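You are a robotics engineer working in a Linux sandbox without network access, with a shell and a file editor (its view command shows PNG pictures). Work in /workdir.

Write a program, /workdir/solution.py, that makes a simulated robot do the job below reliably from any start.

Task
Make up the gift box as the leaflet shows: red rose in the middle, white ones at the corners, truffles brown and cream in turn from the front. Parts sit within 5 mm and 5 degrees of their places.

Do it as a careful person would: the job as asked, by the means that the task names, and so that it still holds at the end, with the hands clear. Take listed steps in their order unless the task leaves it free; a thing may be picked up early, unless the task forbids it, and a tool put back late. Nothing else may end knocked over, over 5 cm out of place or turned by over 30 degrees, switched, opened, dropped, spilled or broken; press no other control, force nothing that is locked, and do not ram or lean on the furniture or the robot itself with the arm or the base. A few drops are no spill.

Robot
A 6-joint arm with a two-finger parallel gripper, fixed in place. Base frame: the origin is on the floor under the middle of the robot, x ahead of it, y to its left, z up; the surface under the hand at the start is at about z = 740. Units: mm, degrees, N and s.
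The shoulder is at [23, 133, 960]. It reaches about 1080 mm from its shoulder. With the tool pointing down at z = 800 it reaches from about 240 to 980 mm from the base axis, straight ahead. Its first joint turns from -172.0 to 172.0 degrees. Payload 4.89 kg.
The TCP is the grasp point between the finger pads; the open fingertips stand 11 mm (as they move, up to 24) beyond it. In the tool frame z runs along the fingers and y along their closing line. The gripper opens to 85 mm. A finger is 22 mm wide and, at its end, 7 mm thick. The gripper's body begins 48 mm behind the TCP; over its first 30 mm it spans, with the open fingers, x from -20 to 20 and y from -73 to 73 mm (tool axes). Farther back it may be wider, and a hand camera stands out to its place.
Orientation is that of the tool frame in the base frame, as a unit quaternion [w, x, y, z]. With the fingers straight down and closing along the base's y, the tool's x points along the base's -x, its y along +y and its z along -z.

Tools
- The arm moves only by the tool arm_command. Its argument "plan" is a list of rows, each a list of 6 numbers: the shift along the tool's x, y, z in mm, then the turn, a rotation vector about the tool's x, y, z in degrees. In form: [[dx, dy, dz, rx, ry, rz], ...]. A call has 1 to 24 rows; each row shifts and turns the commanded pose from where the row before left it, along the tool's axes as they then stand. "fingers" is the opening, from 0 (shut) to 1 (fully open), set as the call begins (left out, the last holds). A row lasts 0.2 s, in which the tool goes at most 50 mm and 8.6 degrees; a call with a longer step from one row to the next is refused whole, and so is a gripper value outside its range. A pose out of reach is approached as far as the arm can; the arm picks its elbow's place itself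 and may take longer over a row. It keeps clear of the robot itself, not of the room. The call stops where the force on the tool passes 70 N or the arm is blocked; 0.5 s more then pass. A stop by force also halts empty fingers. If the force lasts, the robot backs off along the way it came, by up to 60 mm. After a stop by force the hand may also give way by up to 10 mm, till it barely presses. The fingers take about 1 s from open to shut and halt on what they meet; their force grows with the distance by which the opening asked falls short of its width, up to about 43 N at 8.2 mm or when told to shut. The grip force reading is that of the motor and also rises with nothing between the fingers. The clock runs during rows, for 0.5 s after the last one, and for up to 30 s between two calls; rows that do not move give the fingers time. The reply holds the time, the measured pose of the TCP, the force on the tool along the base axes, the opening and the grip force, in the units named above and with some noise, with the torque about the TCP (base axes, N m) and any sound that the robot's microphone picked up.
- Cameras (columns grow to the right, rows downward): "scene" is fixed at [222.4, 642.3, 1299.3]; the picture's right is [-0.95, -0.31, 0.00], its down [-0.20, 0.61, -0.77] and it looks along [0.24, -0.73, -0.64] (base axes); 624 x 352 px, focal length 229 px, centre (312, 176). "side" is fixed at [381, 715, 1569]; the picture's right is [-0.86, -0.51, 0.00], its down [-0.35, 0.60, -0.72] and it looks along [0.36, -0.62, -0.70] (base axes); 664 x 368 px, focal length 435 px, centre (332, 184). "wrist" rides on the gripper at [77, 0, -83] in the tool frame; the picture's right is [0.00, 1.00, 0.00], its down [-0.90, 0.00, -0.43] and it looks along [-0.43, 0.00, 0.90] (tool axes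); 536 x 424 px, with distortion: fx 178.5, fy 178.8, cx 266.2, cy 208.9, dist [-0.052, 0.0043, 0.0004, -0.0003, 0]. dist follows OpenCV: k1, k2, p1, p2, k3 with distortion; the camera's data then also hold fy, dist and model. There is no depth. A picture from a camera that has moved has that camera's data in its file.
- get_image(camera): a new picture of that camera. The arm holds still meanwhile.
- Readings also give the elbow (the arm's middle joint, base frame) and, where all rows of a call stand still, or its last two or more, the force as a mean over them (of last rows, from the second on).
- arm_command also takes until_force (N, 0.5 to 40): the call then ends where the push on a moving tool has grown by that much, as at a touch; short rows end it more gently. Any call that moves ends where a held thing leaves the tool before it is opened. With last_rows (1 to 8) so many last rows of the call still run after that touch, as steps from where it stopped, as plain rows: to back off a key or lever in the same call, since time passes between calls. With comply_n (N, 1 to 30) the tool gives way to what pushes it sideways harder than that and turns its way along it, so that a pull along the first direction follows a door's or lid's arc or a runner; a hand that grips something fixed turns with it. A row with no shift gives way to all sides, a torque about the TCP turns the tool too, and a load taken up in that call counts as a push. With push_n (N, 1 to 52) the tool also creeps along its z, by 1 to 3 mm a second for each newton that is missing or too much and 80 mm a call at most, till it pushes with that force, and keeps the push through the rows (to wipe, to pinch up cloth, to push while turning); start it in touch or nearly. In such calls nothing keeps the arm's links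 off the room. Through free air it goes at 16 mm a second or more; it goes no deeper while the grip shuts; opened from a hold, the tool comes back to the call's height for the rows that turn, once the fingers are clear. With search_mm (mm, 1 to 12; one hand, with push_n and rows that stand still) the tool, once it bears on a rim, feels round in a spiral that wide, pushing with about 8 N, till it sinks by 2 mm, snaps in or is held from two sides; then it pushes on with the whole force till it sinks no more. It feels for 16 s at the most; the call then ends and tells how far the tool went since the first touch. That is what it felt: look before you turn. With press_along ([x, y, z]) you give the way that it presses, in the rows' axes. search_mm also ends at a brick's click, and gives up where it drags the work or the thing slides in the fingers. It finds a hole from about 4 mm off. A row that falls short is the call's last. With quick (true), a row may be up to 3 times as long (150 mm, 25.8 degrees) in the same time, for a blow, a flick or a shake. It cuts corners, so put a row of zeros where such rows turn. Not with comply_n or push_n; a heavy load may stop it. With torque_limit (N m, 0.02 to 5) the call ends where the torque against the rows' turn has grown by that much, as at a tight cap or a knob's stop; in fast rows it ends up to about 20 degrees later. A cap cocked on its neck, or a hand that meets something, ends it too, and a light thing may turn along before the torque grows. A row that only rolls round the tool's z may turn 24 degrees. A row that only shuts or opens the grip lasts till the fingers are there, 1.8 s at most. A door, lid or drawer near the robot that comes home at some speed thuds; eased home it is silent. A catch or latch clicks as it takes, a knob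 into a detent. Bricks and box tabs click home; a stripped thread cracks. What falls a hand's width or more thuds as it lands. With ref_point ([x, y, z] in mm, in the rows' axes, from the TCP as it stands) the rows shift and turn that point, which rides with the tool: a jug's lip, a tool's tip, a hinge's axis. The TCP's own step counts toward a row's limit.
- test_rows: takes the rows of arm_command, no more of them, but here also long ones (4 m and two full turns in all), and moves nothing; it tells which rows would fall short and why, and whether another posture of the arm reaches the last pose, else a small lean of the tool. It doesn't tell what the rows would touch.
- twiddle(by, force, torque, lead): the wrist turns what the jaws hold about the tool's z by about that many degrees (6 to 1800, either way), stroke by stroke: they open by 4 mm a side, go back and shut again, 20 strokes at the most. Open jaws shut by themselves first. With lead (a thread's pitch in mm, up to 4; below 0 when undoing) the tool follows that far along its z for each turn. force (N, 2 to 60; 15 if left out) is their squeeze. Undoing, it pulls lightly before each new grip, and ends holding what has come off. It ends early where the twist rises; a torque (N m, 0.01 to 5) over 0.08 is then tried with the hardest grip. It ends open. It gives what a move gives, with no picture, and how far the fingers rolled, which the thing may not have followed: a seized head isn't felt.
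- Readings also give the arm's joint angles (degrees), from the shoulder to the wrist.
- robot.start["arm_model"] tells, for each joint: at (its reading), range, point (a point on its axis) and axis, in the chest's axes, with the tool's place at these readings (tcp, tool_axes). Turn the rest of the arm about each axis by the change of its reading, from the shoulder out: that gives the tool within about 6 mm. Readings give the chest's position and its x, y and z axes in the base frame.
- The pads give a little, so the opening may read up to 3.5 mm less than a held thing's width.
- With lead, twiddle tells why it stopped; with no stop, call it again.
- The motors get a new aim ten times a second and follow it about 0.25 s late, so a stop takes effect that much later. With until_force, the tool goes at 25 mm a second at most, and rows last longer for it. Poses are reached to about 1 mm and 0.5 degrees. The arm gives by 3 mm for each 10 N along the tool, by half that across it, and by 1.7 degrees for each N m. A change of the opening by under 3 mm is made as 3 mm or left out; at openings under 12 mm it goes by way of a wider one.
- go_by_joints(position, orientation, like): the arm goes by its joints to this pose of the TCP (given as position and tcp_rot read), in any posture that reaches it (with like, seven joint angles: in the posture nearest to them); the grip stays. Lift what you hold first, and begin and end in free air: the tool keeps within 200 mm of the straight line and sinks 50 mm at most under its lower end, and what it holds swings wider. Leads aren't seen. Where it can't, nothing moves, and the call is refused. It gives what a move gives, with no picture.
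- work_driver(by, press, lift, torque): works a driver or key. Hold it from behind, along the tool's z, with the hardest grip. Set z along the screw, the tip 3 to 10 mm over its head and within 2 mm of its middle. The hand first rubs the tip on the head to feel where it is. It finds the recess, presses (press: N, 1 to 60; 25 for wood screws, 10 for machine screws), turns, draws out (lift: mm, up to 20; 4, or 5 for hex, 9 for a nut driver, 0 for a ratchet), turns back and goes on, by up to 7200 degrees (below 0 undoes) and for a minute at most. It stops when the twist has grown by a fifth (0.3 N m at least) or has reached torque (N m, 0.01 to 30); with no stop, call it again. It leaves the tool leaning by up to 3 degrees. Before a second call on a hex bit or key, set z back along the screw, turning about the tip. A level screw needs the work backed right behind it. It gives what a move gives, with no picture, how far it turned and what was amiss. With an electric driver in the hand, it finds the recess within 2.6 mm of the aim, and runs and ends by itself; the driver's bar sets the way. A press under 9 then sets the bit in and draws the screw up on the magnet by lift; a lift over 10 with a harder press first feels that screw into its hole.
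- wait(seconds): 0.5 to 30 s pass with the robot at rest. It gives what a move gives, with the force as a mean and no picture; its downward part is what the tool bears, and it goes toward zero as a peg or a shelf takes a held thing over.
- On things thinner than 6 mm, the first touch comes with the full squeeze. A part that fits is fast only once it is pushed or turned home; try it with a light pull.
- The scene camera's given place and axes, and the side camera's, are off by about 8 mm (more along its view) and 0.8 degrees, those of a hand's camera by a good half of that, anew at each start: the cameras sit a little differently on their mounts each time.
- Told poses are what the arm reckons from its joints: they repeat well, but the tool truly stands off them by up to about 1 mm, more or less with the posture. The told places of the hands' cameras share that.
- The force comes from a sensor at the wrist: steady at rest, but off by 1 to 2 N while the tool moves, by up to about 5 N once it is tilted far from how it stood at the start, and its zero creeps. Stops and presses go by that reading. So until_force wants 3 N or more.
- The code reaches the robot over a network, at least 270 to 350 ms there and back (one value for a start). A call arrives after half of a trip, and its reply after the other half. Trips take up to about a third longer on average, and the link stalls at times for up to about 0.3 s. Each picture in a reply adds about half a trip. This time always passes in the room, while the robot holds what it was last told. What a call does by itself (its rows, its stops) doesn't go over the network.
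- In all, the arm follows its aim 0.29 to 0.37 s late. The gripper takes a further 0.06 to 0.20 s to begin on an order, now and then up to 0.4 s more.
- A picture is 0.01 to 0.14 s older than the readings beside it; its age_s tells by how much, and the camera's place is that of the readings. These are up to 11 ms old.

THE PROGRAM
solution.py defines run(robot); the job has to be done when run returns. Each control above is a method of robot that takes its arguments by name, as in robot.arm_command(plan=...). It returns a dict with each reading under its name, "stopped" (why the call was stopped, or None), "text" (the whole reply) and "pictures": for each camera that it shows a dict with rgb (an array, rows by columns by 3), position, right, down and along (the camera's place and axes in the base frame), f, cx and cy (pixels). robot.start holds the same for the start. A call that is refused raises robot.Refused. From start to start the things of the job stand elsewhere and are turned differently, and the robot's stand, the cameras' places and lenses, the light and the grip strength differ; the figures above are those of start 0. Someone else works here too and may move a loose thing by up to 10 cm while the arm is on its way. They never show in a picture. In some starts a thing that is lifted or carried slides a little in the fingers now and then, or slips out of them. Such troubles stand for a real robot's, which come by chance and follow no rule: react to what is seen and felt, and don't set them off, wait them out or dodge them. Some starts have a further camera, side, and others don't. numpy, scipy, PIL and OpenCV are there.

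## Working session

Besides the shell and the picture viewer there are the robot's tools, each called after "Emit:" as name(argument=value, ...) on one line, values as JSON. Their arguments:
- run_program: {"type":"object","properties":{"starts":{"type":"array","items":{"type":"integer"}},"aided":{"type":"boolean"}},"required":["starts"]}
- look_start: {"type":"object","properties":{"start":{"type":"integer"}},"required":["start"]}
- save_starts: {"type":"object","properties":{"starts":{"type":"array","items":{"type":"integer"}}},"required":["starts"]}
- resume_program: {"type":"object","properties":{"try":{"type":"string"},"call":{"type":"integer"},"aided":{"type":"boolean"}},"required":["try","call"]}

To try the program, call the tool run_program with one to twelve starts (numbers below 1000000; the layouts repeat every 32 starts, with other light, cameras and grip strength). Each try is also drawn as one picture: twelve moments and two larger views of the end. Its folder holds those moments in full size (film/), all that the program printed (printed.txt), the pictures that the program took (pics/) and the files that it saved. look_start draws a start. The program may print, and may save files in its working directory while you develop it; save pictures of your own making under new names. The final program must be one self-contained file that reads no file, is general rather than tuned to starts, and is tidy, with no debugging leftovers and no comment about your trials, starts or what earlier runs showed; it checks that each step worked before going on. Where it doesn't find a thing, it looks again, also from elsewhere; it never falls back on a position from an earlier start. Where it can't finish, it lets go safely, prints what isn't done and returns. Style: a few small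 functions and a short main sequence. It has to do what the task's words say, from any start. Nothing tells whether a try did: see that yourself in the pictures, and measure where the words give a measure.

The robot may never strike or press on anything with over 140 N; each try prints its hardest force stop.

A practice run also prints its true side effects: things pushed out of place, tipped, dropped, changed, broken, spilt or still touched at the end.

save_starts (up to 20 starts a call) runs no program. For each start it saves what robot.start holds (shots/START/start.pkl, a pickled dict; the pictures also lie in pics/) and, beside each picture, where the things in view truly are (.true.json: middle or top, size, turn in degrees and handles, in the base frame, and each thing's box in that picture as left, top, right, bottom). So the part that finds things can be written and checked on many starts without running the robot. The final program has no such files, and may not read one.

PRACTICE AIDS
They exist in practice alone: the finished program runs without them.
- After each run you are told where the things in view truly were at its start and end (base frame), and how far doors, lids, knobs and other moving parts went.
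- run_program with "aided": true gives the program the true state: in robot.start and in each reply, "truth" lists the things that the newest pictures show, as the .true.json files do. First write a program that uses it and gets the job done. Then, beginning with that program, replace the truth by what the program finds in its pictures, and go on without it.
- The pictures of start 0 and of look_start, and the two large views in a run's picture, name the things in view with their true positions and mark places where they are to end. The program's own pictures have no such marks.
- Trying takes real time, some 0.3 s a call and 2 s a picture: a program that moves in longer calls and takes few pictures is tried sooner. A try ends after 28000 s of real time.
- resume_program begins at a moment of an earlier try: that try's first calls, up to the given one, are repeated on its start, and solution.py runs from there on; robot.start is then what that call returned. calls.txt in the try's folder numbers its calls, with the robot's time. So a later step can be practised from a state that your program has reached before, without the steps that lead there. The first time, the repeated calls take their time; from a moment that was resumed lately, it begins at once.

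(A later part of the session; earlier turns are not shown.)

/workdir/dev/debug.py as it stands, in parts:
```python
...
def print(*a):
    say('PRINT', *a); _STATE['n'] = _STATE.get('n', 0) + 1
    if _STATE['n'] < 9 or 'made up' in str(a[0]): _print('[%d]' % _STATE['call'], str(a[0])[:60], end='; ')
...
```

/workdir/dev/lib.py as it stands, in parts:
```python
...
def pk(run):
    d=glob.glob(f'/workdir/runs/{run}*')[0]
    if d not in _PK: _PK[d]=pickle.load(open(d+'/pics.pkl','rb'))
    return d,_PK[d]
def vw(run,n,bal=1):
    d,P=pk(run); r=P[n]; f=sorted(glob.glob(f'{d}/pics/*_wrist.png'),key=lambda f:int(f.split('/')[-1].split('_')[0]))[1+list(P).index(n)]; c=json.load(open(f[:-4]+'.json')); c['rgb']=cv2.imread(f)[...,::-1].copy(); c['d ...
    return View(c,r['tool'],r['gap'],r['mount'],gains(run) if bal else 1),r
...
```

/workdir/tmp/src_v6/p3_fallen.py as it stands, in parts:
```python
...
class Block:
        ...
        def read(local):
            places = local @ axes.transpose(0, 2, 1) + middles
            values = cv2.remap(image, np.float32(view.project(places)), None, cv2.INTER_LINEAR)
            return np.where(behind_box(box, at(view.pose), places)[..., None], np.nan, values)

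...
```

View /workdir/tmp/v.png

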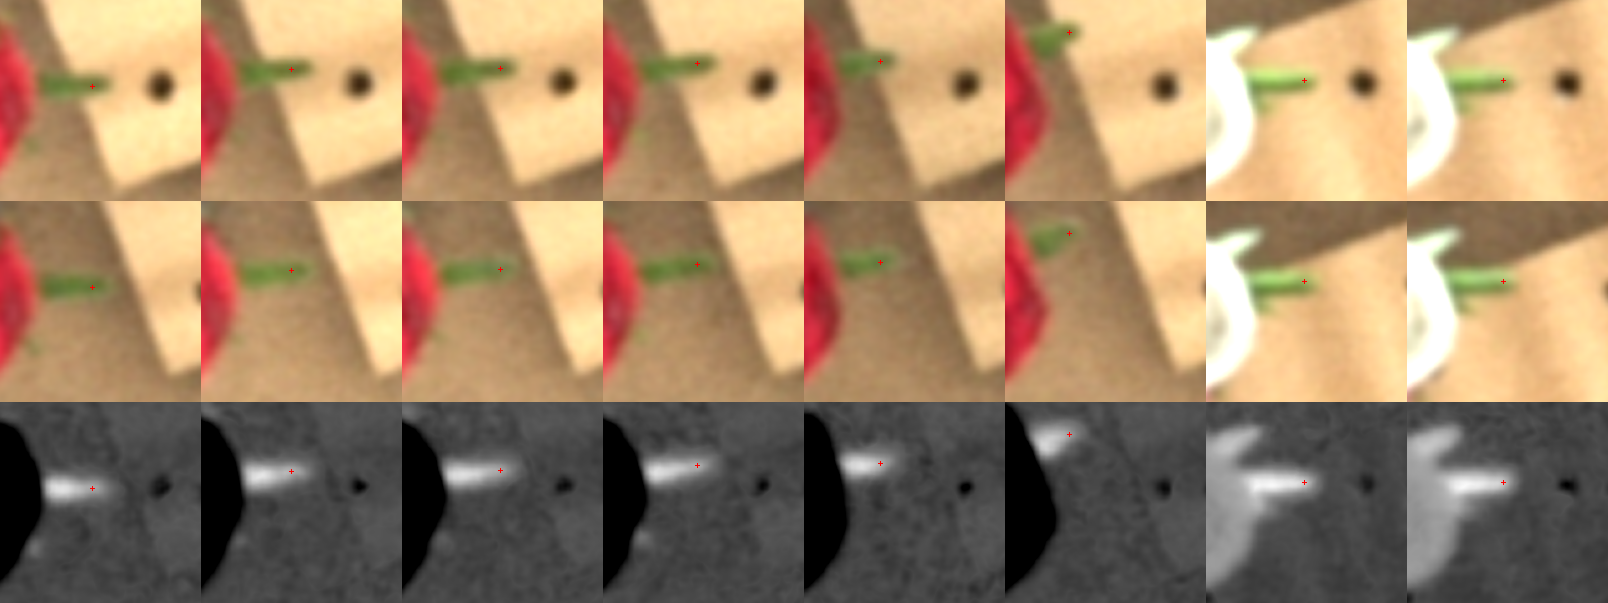

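```bash
cd /workdir && cat > tmp/s1.py <<'E'
exec(open('dev/lib.py').read())
d,P=pk('053_start285'); ks=[k for k in P if k>300]; print(ks)
ims=[]
for n in (306,309,326,328,332,334):
    v,r=vw('053_start285',n); ims.append(v.rgb[...,::-1].clip(0,255).astype(np.uint8))
cv2.imwrite('tmp/v.png',np.vstack([np.hstack(ims[:3]),np.hstack(ims[3:])]))
E
python3 tmp/s1.py; cat src/p3_fallen.py
```

```text
[304, 306, 309, 316, 318, 320, 322, 324, 326, 328, 330, 332, 334, 336, 338, 340, 342, 344, 346, 348, 350, 352, 354, 356, 358, 360, 362, 364, 366, 368, 370, 372, 374, 376, 378, 380, 382, 384, 386, 388, 390, 392, 394, 396, 398, 400, 402, 404, 406, 408, 410, 412, 414, 416, 418, 420, 422, 424, 426, 428, 431, 433, 435, 437, 439, 441, 443, 445, 447, 449, 451, 453, 455, 457, 459, 461, 463, 465, 467, 469, 471, 473, 475, 477, 479, 482, 491, 493, 495, 504, 506, 508, 511, 519, 521, 523, 533, 535, 537, 540, 549, 551, 553, 560, 562, 564, 567, 573, 575, 577, 585, 587, 589, 591, 594, 600, 602, 604, 614, 616, 619, 628, 630, 632, 640, 642, 645, 651, 653, 655, 662, 664, 667, 676, 678, 680, 690, 692, 695, 702, 704, 706, 716]
# ---------------------------------------------------------------- finding a part that has fallen

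def region(view, colour, box, spot):
    """How surely each pixel has a colour. Wood and gold are told by being yellower than the table round a spot."""
    if colour not in ('wood', 'gold'):
        return coloured(view.rgb, colour)
    white = np.median(tones(view.pixels(view.project(carry(box, BOX.patches)))), axis=0)
    light, red, yellow = np.moveaxis(tones(blur(view.rgb, .7)) - white, 2, 0)
    near = norm(np.dstack(np.indices(red.shape)[::-1]) - view.project(spot), axis=2) < 110
    table = near & (light > -1.4) & (red > .1) & (red < .45) & (yellow > .17) & (yellow < .6)
    ratio = np.percentile([.66, *red[table] / yellow[table]], 65)
    excess = (ratio * yellow - red) / (.04 if colour == 'wood' else .1)
    return np.clip(excess - .3, 0, 1) * (yellow > .17) * (red > (.05 if colour == 'wood' else -.1)) * (light > -1.6)


def behind_box(box, eye, points):
    """Which points the box's walls hide from the eye."""
    eye, points = carry(inv(box), eye), carry(inv(box), points)
    at_rim = points + (eye - points) * (60 - points[..., 2:]) / (eye[2] - points[..., 2:])
    inside = [(abs(p[..., :2]) < [130, 93]).all(-1) for p in (points, at_rim)]
    return (points[..., 2] < 55) & (inside[0] != inside[1])


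def evolve(score, poses, rng, count, scale, spin):
    """Improves the best poses side by side by ever smaller random changes, till one is left."""
    for scale, count in zip(np.geomspace(scale, .4, 20), np.geomspace(count, 1.5, 20).astype(int)):
        tries = np.repeat(poses[np.argsort(-score(poses, scale))[:count]], 1200 // count, axis=0)
        change = rng.normal(0, scale, (len(tries), 6)) * (rng.random((len(tries), 6)) < .5)
        change[::1200 // count] = 0
        tries[:, :3, 3] += (tries[:, :3, :3] @ change[:, :3, None])[..., 0]
        tries[:, :3, :3] = tries[:, :3, :3] @ rot(change[:, 3:] * spin)
        poses = tries.reshape(count, -1, 4, 4)[range(count), score(tries, scale).reshape(count, -1).argmax(1)]
    return poses[0]


@dataclass
class Hold:
    """A way to hold a block."""
    start: np.ndarray       # the hand's pose on it as the fingers begin to close
    end: np.ndarray         # and once they have turned it flush with their pads
    width: float
    opening: float
    cost: float


class Block:
    """A part as a plain block with holes in its top. Its origin is in its middle, its x along its length."""

    def __init__(self, size, yaw=0, holes=(), hollow=False, topsy=True):
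        self.size, self.hollow = np.array(size, float), hollow
        self.topsy = topsy                              # whether either face may be taken for its top
        self.middle = flat(z=size[2] / 2, yaw=yaw)      # on the part
        self.corners = np.array(list(product((-.5, .5), repeat=3))) * size
        self.inner = np.array(list(product(*[np.linspace(3 - s / 2, s / 2 - 3, s // 40 + 2) for s in size])))
        probes = [[carry(inv(self.middle), p[:3]), UP, 0 * UP, 3 * rot(-yaw * UP) @ p[3:6]] for p in holes]
        for m, n in combinations([X, Y, UP, -X, -Y, -UP], 2):
            along = np.cross(m, n) * size
            for t in np.arange(7 - norm(along) / 2, norm(along) / 2 - 3, 14) / max(norm(along), 1):
                probes.append([(m + n) * size / 2 + t * along, m, n, 1.8 * (m + n)])
        self.probes = np.array(probes).transpose(1, 0, 2)   # points on edges, the two faces there, the way out

    def match(self, view, image, box, poses, scale):
        """How well the block's colour and outline fit one picture, at each pose."""
        points, m, n, out = self.probes
        axes, middles = poses[:, :3, :3], poses[:, None, :3, 3]

        def read(local):
            places = local @ axes.transpose(0, 2, 1) + middles
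            values = cv2.remap(image, np.float32(view.project(places)), None, cv2.INTER_LINEAR)
            return np.where(behind_box(box, at(view.pose), places)[..., None], np.nan, values)

        rays = (at(view.pose) - middles) @ axes - points
        outline = ((rays * m).sum(-1) > 0) != ((rays * n).sum(-1) > 0)
        on, off = read(points - out), read(points + out * max(scale / 3, 1))
        contrast = np.tanh(norm((on - off) * [4, 8, 8, 1], axis=-1)) * (.2 + on[..., 3]) * (1 - .7 * off[..., 3])
        edges = (np.nan_to_num(contrast, nan=.3) * outline).sum(1) / np.maximum(outline.sum(1), len(points) / 2)
        return edges + .7 * np.nan_to_num(read(self.inner)[..., 3], nan=.4).mean(1)

    def find(self, views, colour, box, spot):
        """Its pose near a spot, however it lies, and how well that fits the pictures."""
        regions = [np.where(view.covered, .3, region(view, colour, box, spot)) for view in views]
        images = [np.float32(np.dstack([tones(view.rgb), blur(mask, 1)])) for view, mask in zip(views, regions)]

        def score(poses, scale):
            lowest = (poses[:, 2, :3] @ self.corners.T).min(1)
            poses[:, 2, 3] = np.maximum(poses[:, 2, 3], TABLE - lowest)
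            fits = [self.match(view, image, box, poses, scale) for view, image in zip(views, images)]
            return np.mean(fits, axis=0) - .002 * (poses[:, 2, 3] - TABLE)

        rng, spin = np.random.default_rng(0), 120 / np.hypot(np.roll(self.size, 1), np.roll(self.size, 2))
        poses = np.array([flat(*rng.normal(spot[:2], 35), TABLE + rng.uniform(0, 90), rng.uniform(0, 360))
                          @ frame(axes=rot(rng.normal(0, 12, 3)) @ rot(X * rng.uniform(-100, 100) * (i % 2)))
                          for i in range(8000)])
        rough = evolve(score, poses, rng, 150, 12, spin)
        rolled = [rough @ frame(axes=rot(UP * yaw) @ rot(X * roll)) for yaw in (0, 180) for roll in range(0, 360, 10)]
        best = evolve(score, np.array(rolled), rng, 72, 5, spin)
        return best @ nudge([0, 0, 0, 180 * (self.topsy and best[2, 2] < 0), 0, 0]), score(best[None], 0)[0]

    def holds(self):
        """Across it from each of its long sides, or on each wall. A board may be swung up as the fingers close."""
        for side, x, pitch, yaw in product((0, 90, 180, 270), (0, 30, -30, 60, -60), (0, 20, -20), (0, 180)):
            width, height = np.roll(self.size[1:], side // 90)
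            foot, sideways = frame(axes=rot(X * side)) @ flat(x, 0, -height / 2), side % 180 > 0
            if self.hollow:
                foot, width, height, sideways = flat(yaw=side) @ flat(x, 84, -self.size[2] / 2), 3, self.size[2], 0
            grasp = frame(UP * max(height - 24, height / 2 - 8), rot(Y * pitch)) @ hand(UP * fingertip(width), yaw)
            for swing, margin in product((0, 15, -15, 30, -30) if width == 6 else (0,), (12, 24)):
                opening = width + margin + 2 * height * np.sin(np.radians(abs(swing)))
                cost = 10 * sideways + abs(x) / 20 + abs(pitch) / 6 + abs(swing) / 12 - margin / 1.5
                yield Hold(foot @ frame(axes=rot(X * swing)) @ grasp, foot @ grasp, width, opening, cost)
```

View /workdir/tmp/v.png

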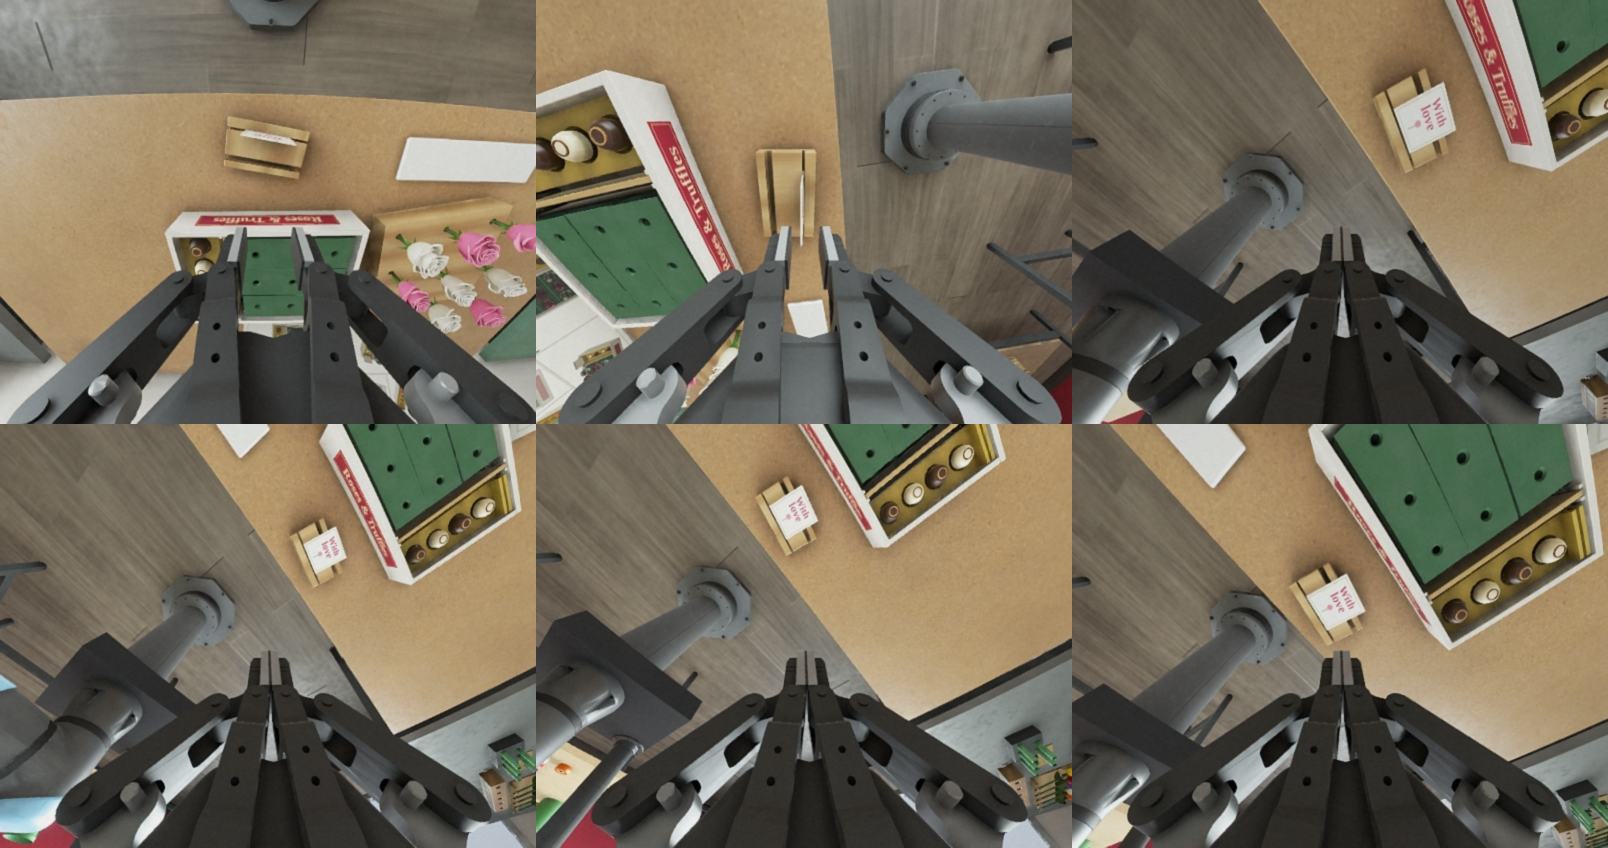

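```bash
cd /workdir && for f in runs/0[345]*/log.txt; do awk -v F=$(basename $(dirname $f)) '/INSTALL/{p=$4" "$5} /left the tool/{l=$0} /slipped/{print F, p, $1, $2, substr(l, index(l,"commande")+9, 32)}' $f; done; echo; echo "left the tool events by part:"; for f in runs/0[345]*/log.txt; do awk '/INSTALL/{p=$4" "$5} /left the tool/{print p}' $f; done | sort | uniq -c; echo installs; cat runs/0[345]*/log.txt | grep INSTALL | awk '{print $4,$5}' | sort | uniq -c; python3 tmp/c10.py | head -30
```

```text
032_start123 divider  [131 330s] s]    STOP stopped in row 12: th
032_start126 divider  [122 296s]  [683.4, -298.7, 861.8] [-0.6, 0
032_start126 white rose [713 1660s]  [683.4, -298.7, 861.8] [-0.6, 0
032_start136 divider  [37 94s]  [543.2, -495.6, 888.6] [-0.1, 0
035_start134 liner  [146 413s]  [659.6, 77.9, 965.8] [-0.2, 0.8
043_start169 insert  [339 912s]  [622.7, -429.3, 888.2] [0.3, -1
043_start184 foam bar [145 333s] s]    STOP stopped in row 11: th
046_start198 insert  [146 349s]  [596.7, -560.9, 887.8] [0.5, -0
049_start209 foam bar [118 293s] s]    STOP stopped in row 14: th
049_start209 card  [309 751s]  [516.7, 24.1, 854.6] [0.4, -0.7
049_start211 foam bar [84 203s]  [697.4, -114.7, 889.5] [0.1, -0
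049_start215 divider  [39 115s] ]    STOP stopped in row 13: the
049_start215 foam bar [222 562s] s]    STOP stopped in row 15: th
050_start258 foam bar [100 248s]  [812.1, -100.9, 889.1] [-0.1, -
050_start258 foam bar [131 327s]  [819.0, -4.5, 888.3] [0.0, 0.1,
050_start265 divider  [39 128s]  [603.5, -75.4, 880.5] [-0.1, 0.
050_start265 foam bar [203 482s]  [603.5, -75.4, 880.5] [-0.1, 0.
053_start285 card  [314 703s]  [616.8, -22.2, 856.3] [0.2, 1.0
053_start292 divider  [45 139s]  [663.9, -8.5, 872.5] [0.4, -0.2

left the tool events by part:
      2 
      2 card 
      6 divider 
      6 foam bar
      2 insert 
      7 liner 
      1 red rose
      1 white rose
installs
    123 brown truffle
     61 card 
    122 cream truffle
     66 divider 
    191 foam bar
     64 insert 
     65 liner 
    240 pink rose
     61 red rose
    241 white rose
foam bar 209 S [18.4 24.6 32.2 37.1 42.1] F [10.2 11.2 14.6 17.6 19.2]
   span 7.83 gap vs F [-0.244 51.431]
   W [48.  48.1 48.3 49.2 49.8 50.3 50.6] W vs S [-4.4000e-02  5.0518e+01]
     S 0 20 14 F [10.2 11.4 12.6] W [49.  49.8 50.6]
     S 20 26 52 F [10.2 12.2 15.4] W [48.5 49.5 50.5]
     S 26 32 37 F [11.5 14.7 17.8] W [48.3 49.6 50.2]
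     S 32 50 106 F [13.2 16.2 19.2] W [48.  49.  49.9]
 truffle 244 S [18.4 24.6 31.8 36.8 42.1] F [ 8.2 10.5 15.2 21.3 24.3]
   span 9.77 gap vs F [1.0000e-03 2.5899e+01]
   W [24.7 25.1 25.4 26.4 27.7 28.  28.4] W vs S [1.200e-02 2.607e+01]
     S 0 20 16 F [ 8.2 10.2 12.1] W [25.  26.2 27.2]
     S 20 26 64 F [ 8.3 12.  15.5] W [25.  26.2 27.8]
     S 26 32 44 F [ 9.5 15.5 20.3] W [24.7 26.5 27.9]
     S 32 50 120 F [12.3 18.1 24.3] W [24.7 26.5 28.4]
red rose 60 S [18.4  24.55 31.5  36.35 42.1 ] F [ 6.1  8.  10.8 13.4 15.3]
   span 11.04 gap vs F [-0.099 34.916]
   W [32.4 32.5 33.  33.7 34.5 34.8 35. ] W vs S [-0.042 34.961]
     S 0 20 4 F [ 8.   9.4 10.4] W [33.7 34.6 35. ]
     S 20 26 16 F [ 7.1  9.2 12.9] W [33.2 33.7 34.9]
     S 26 32 11 F [ 7.7 10.5 13.3] W [33.  33.6 34.6]
     S 32 50 29 F [ 6.1 11.9 15.3] W [32.4 33.5 34.4]
white rose 241 S [18.4 24.6 31.8 37.1 42.1] F [ 6.9  8.3 10.9 14.1 15.8]
   span 10.59 gap vs F [-0.145 35.631]
   W [31.8 33.  33.4 34.  35.  35.2 35.6] W vs S [-0.04 35.33]
     S 0 20 16 F [ 7.5  8.9 10.8] W [33.9 34.7 35.2]
     S 20 26 64 F [ 6.9  9.3 13.7] W [33.4 34.2 35.6]
     S 26 32 44 F [ 8.3 10.6 15.4] W [33.2 34.1 35.2]
     S 32 50 117 F [ 7.3 12.5 15.8] W [31.8 33.8 35.2]
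pink rose 239 S [18.4 24.5 31.2 36.8 42.1] F [ 5.7  6.8  8.8 11.2 15.6]
   span 11.66 gap vs F [-2.5000e-02  3.3013e+01]
```

```bash
cd /workdir && awk '/INSTALL divider/{f=1} /INSTALL liner/{f=0} f' runs/053_start288/log.txt | cut -c1-190 | head -60; sed -i "s#runs/0\[345\]\*#runs/05[3-9]*#" tmp/c10.py; python3 tmp/c10.py | grep -E "^[a-z ]+ [0-9]+ S"; for r in runs/053_*; do echo -n "${r##*t}: "; awk '/INSPECT card/{f=1} /INSTALL red/{f=0} f&&/fit pale/{printf "%s %s | ", $6,$10}' $r/log.txt; echo -n " stems: "; grep -c see_stem $r/log.txt; done
```

```text
[25 82s] INSTALL divider
[27 95s]     search wood [[(602.7 84.5 746.0 y14.2) 1.00] [(606.0 71.6 746.0 y14.2) 0.56] [(610.8 52.6 746.0 y14.2) 0.54]]
[27 95s]   plan_grip divider wood(602.7 84.5 746.0 y14.2)1.00 -> [(602.7 84.5 795.3 y104.2) (602.7 84.5 746.0 y-165.8)] 
[28 98s]    grip 20.0 -> 20.0 f0.0 F[0.3, -0.2, 0.0]
[30 102s]     fit wood by (-0.2 -0.3 0.0 y-0.1) 1.00
[35 113s]   enter (602.9 84.8 795.3 y104.1) 25 -> -0.13 
[36 115s]    grip 0.0 -> 5.9 f25.2 F[0.6, -0.5, -0.5]
[37 117s] PUT divider
[39 120s]     fit white by (-0.1 -0.3 0.0 y-0.0) 0.89
[45 132s]    STOP stopped in row 6: the force on the tool changed by as much a  [756.9, -17.9, 847.2] [-0.2, -0.5, -0.6] [0.08, -0.02, 0.0] 5.9
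[45 132s]   enter (757.2 -19.3 795.3 y179.9) 54 -> 52.27 
[48 134s]     fit white by (-0.1 0.1 0.0 y0.0) 0.88
[54 146s]    STOP stopped in row 6: the force on the tool changed by as much a  [757.4, -18.1, 845.5] [-0.3, -0.1, -0.5] [0.01, -0.03, 0.01] 5.9
[54 146s]   enter (757.8 -19.8 795.3 y179.9) 54 -> 50.58 
[57 148s]     fit white by (0.1 -0.2 0.0 y0.0) 0.87
[60 156s]    STOP stopped in row 7: the force on the tool changed by as much a  [756.7, -17.8, 844.5] [0.0, -0.1, -0.1] [0.02, 0.0, 0.01] 5.9
[60 156s]   enter (756.6 -18.9 795.3 y179.9) 54 -> 49.58 
[63 159s]     fit white by (-0.1 0.3 0.0 y0.0) 0.87
[69 170s]    STOP stopped in row 7: the force on the tool changed by as much a  [755.7, -19.0, 842.6] [0.1, 0.1, -0.7] [-0.01, 0.02, 0.01] 5.9
[69 170s]   enter (756.4 -20.3 795.3 y179.9) 54 -> 47.69 
[72 173s]     fit white by (-0.1 -0.3 0.0 y-0.0) 0.91
[78 185s]    STOP stopped in row 9: the force on the tool changed by as much a  [758.3, -17.5, 839.2] [0.1, -0.3, -0.8] [0.04, 0.02, 0.01] 5.9
[78 185s]   enter (758.1 -18.3 795.3 y179.9) 54 -> 44.29 
[79 186s] PRINT divider: the divider does not go in
[79 186s] SET_DOWN divider
[81 196s]    STOP stopped in row 21: the force on the tool changed by as much   [756.5, 38.0, 805.1] [0.0, -0.6, -0.1] [0.07, 0.01, 0.0] 5.9
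[82 197s]    grip 15.9 -> 16.1 f0.0 F[0.0, -0.7, 0.1]
[85 202s]    grip 0.0 -> 0.0 f21.4 F[-0.2, -0.2, -0.6]
[87 204s]     fit white by (0.3 -0.0 0.0 y-0.0) 0.97
[97 224s]   hunt divider [756.8  36.6 781.2] -> (756.8 37.5 773.7 y89.9) []
[99 239s]     search wood [[(756.5 38.2 748.0 y-0.2) 0.81] [(756.4 -3.5 748.0 y-0.0) 0.55] [(756.5 52.5 748.0 y-0.2) 0.39]]
[99 239s]   plan_grip divider wood(756.5 38.2 748.0 y-0.2)1.00 -> [(756.5 38.2 797.3 y-90.2) (756.5 38.2 748.0 y-0.2)] 
[99 239s]   stands_ready divider (756.8 37.5 773.7 y89.9) -> True 
[101 241s]     search wood [[(756.5 38.1 748.0 y-0.1) 0.87] [(756.5 67.9 748.0 y-0.2) 0.44] [(756.5 53.4 748.0 y-0.2) 0.42]]
[101 241s]   plan_grip divider wood(756.5 38.1 748.0 y-0.1)1.00 -> [(756.5 38.1 797.3 y-90.1) (756.5 38.1 748.0 y-0.1)] 
[102 244s]    grip 20.0 -> 20.0 f0.1 F[0.5, -0.7, 0.2]
[104 250s]     fit wood by (0.2 0.1 0.0 y-0.0) 1.00
[106 257s]   enter (756.7 38.2 797.3 y-90.1) 25 -> 0.88 
[107 258s]    grip 0.0 -> 5.9 f25.9 F[0.7, -0.4, 0.4]
[108 261s] PUT divider
[110 264s]     fit white by (-0.1 0.0 0.0 y-0.0) 0.87
[116 280s]    STOP stopped in row 24: the force on the tool changed by as much   [757.0, -17.9, 797.8] [0.4, -0.2, 0.8] [0.01, 0.05, 0.04] 5.9
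[116 280s]   enter (757.1 -19.5 795.3 y179.9) 54 -> 2.88 
[117 281s]    grip 13.9 -> 14.1 f0.1 F[-0.1, -0.1, 0.3]
[118 283s] INSPECT divider
[120 285s]     fit white by (-0.1 0.4 0.0 y-0.0) 0.94
[120 285s]     fit wood by (0.2 -0.3 0.4 y-0.2 t0.4) 1.00
[120 285s]     fit wood by (0.4 -0.4 0.0 y-0.2) 0.98
[120 285s]   see_built v divider [4. 4. 0. 0. 0. 4.] -> True (56.4 -0.4 8.0 y-0.2)
foam bar 36 S [20.6   22.575 24.9   31.95  42.1  ] F [10.2 10.9 12.9 15.6 17.1]
 truffle 48 S [20.6   22.575 24.9   31.95  42.1  ] F [ 8.6 10.1 13.3 16.8 20.3]
white rose 48 S [20.6   22.575 24.9   31.95  42.1  ] F [ 6.9  7.5  8.8 10.7 11.6]
pink rose 48 S [20.6   22.575 24.9   31.95  42.1  ] F [ 6.1  6.6  7.9  9.2 11.8]
285:  stems: 9
286: (0.1 1.00 | (0.4 1.00 |  stems: 9
287: (-0.3 t0.8) | (-1.5 1.00 |  stems: 9
288: (1.3 t3.0) | (1.5 t3.4) | (-0.1 t0.6) | (-0.5 1.00 |  stems: 9
289: (-1.0 t2.3) | (-1.0 t2.4) | (1.5 t3.4) | (1.7 t3.8) | (0.2 t0.5) | (1.0 1.00 |  stems: 9
290: (1.0 t2.2) | (1.2 t2.7) | (-0.1 1.00 | (-0.3 1.00 |  stems: 9
291: (1.1 t2.4) | (1.2 t2.7) | (-1.1 t2.7) | (-1.2 t3.0) | (1.3 t2.9) | (1.4 t3.1) | (1.3 t2.9) | (1.5 t3.3) | (-0.4 t1.1) | (-1.9 1.00 |  stems: 10
292: (1.3 t3.1) | (1.5 t3.3) | (1.0 t2.3) | (1.2 t2.8) | (0.2 t0.6) | (0.8 1.00 |  stems: 9
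293: (0.5 t1.2) | (2.1 1.00 |  stems: 10
294: (0.3 t0.9) | (1.3 1.00 |  stems: 10
295: (0.5 t1.3) | (2.1 1.00 |  stems: 10
296: (-0.0 1.00 | (-0.2 1.00 |  stems: 9
```

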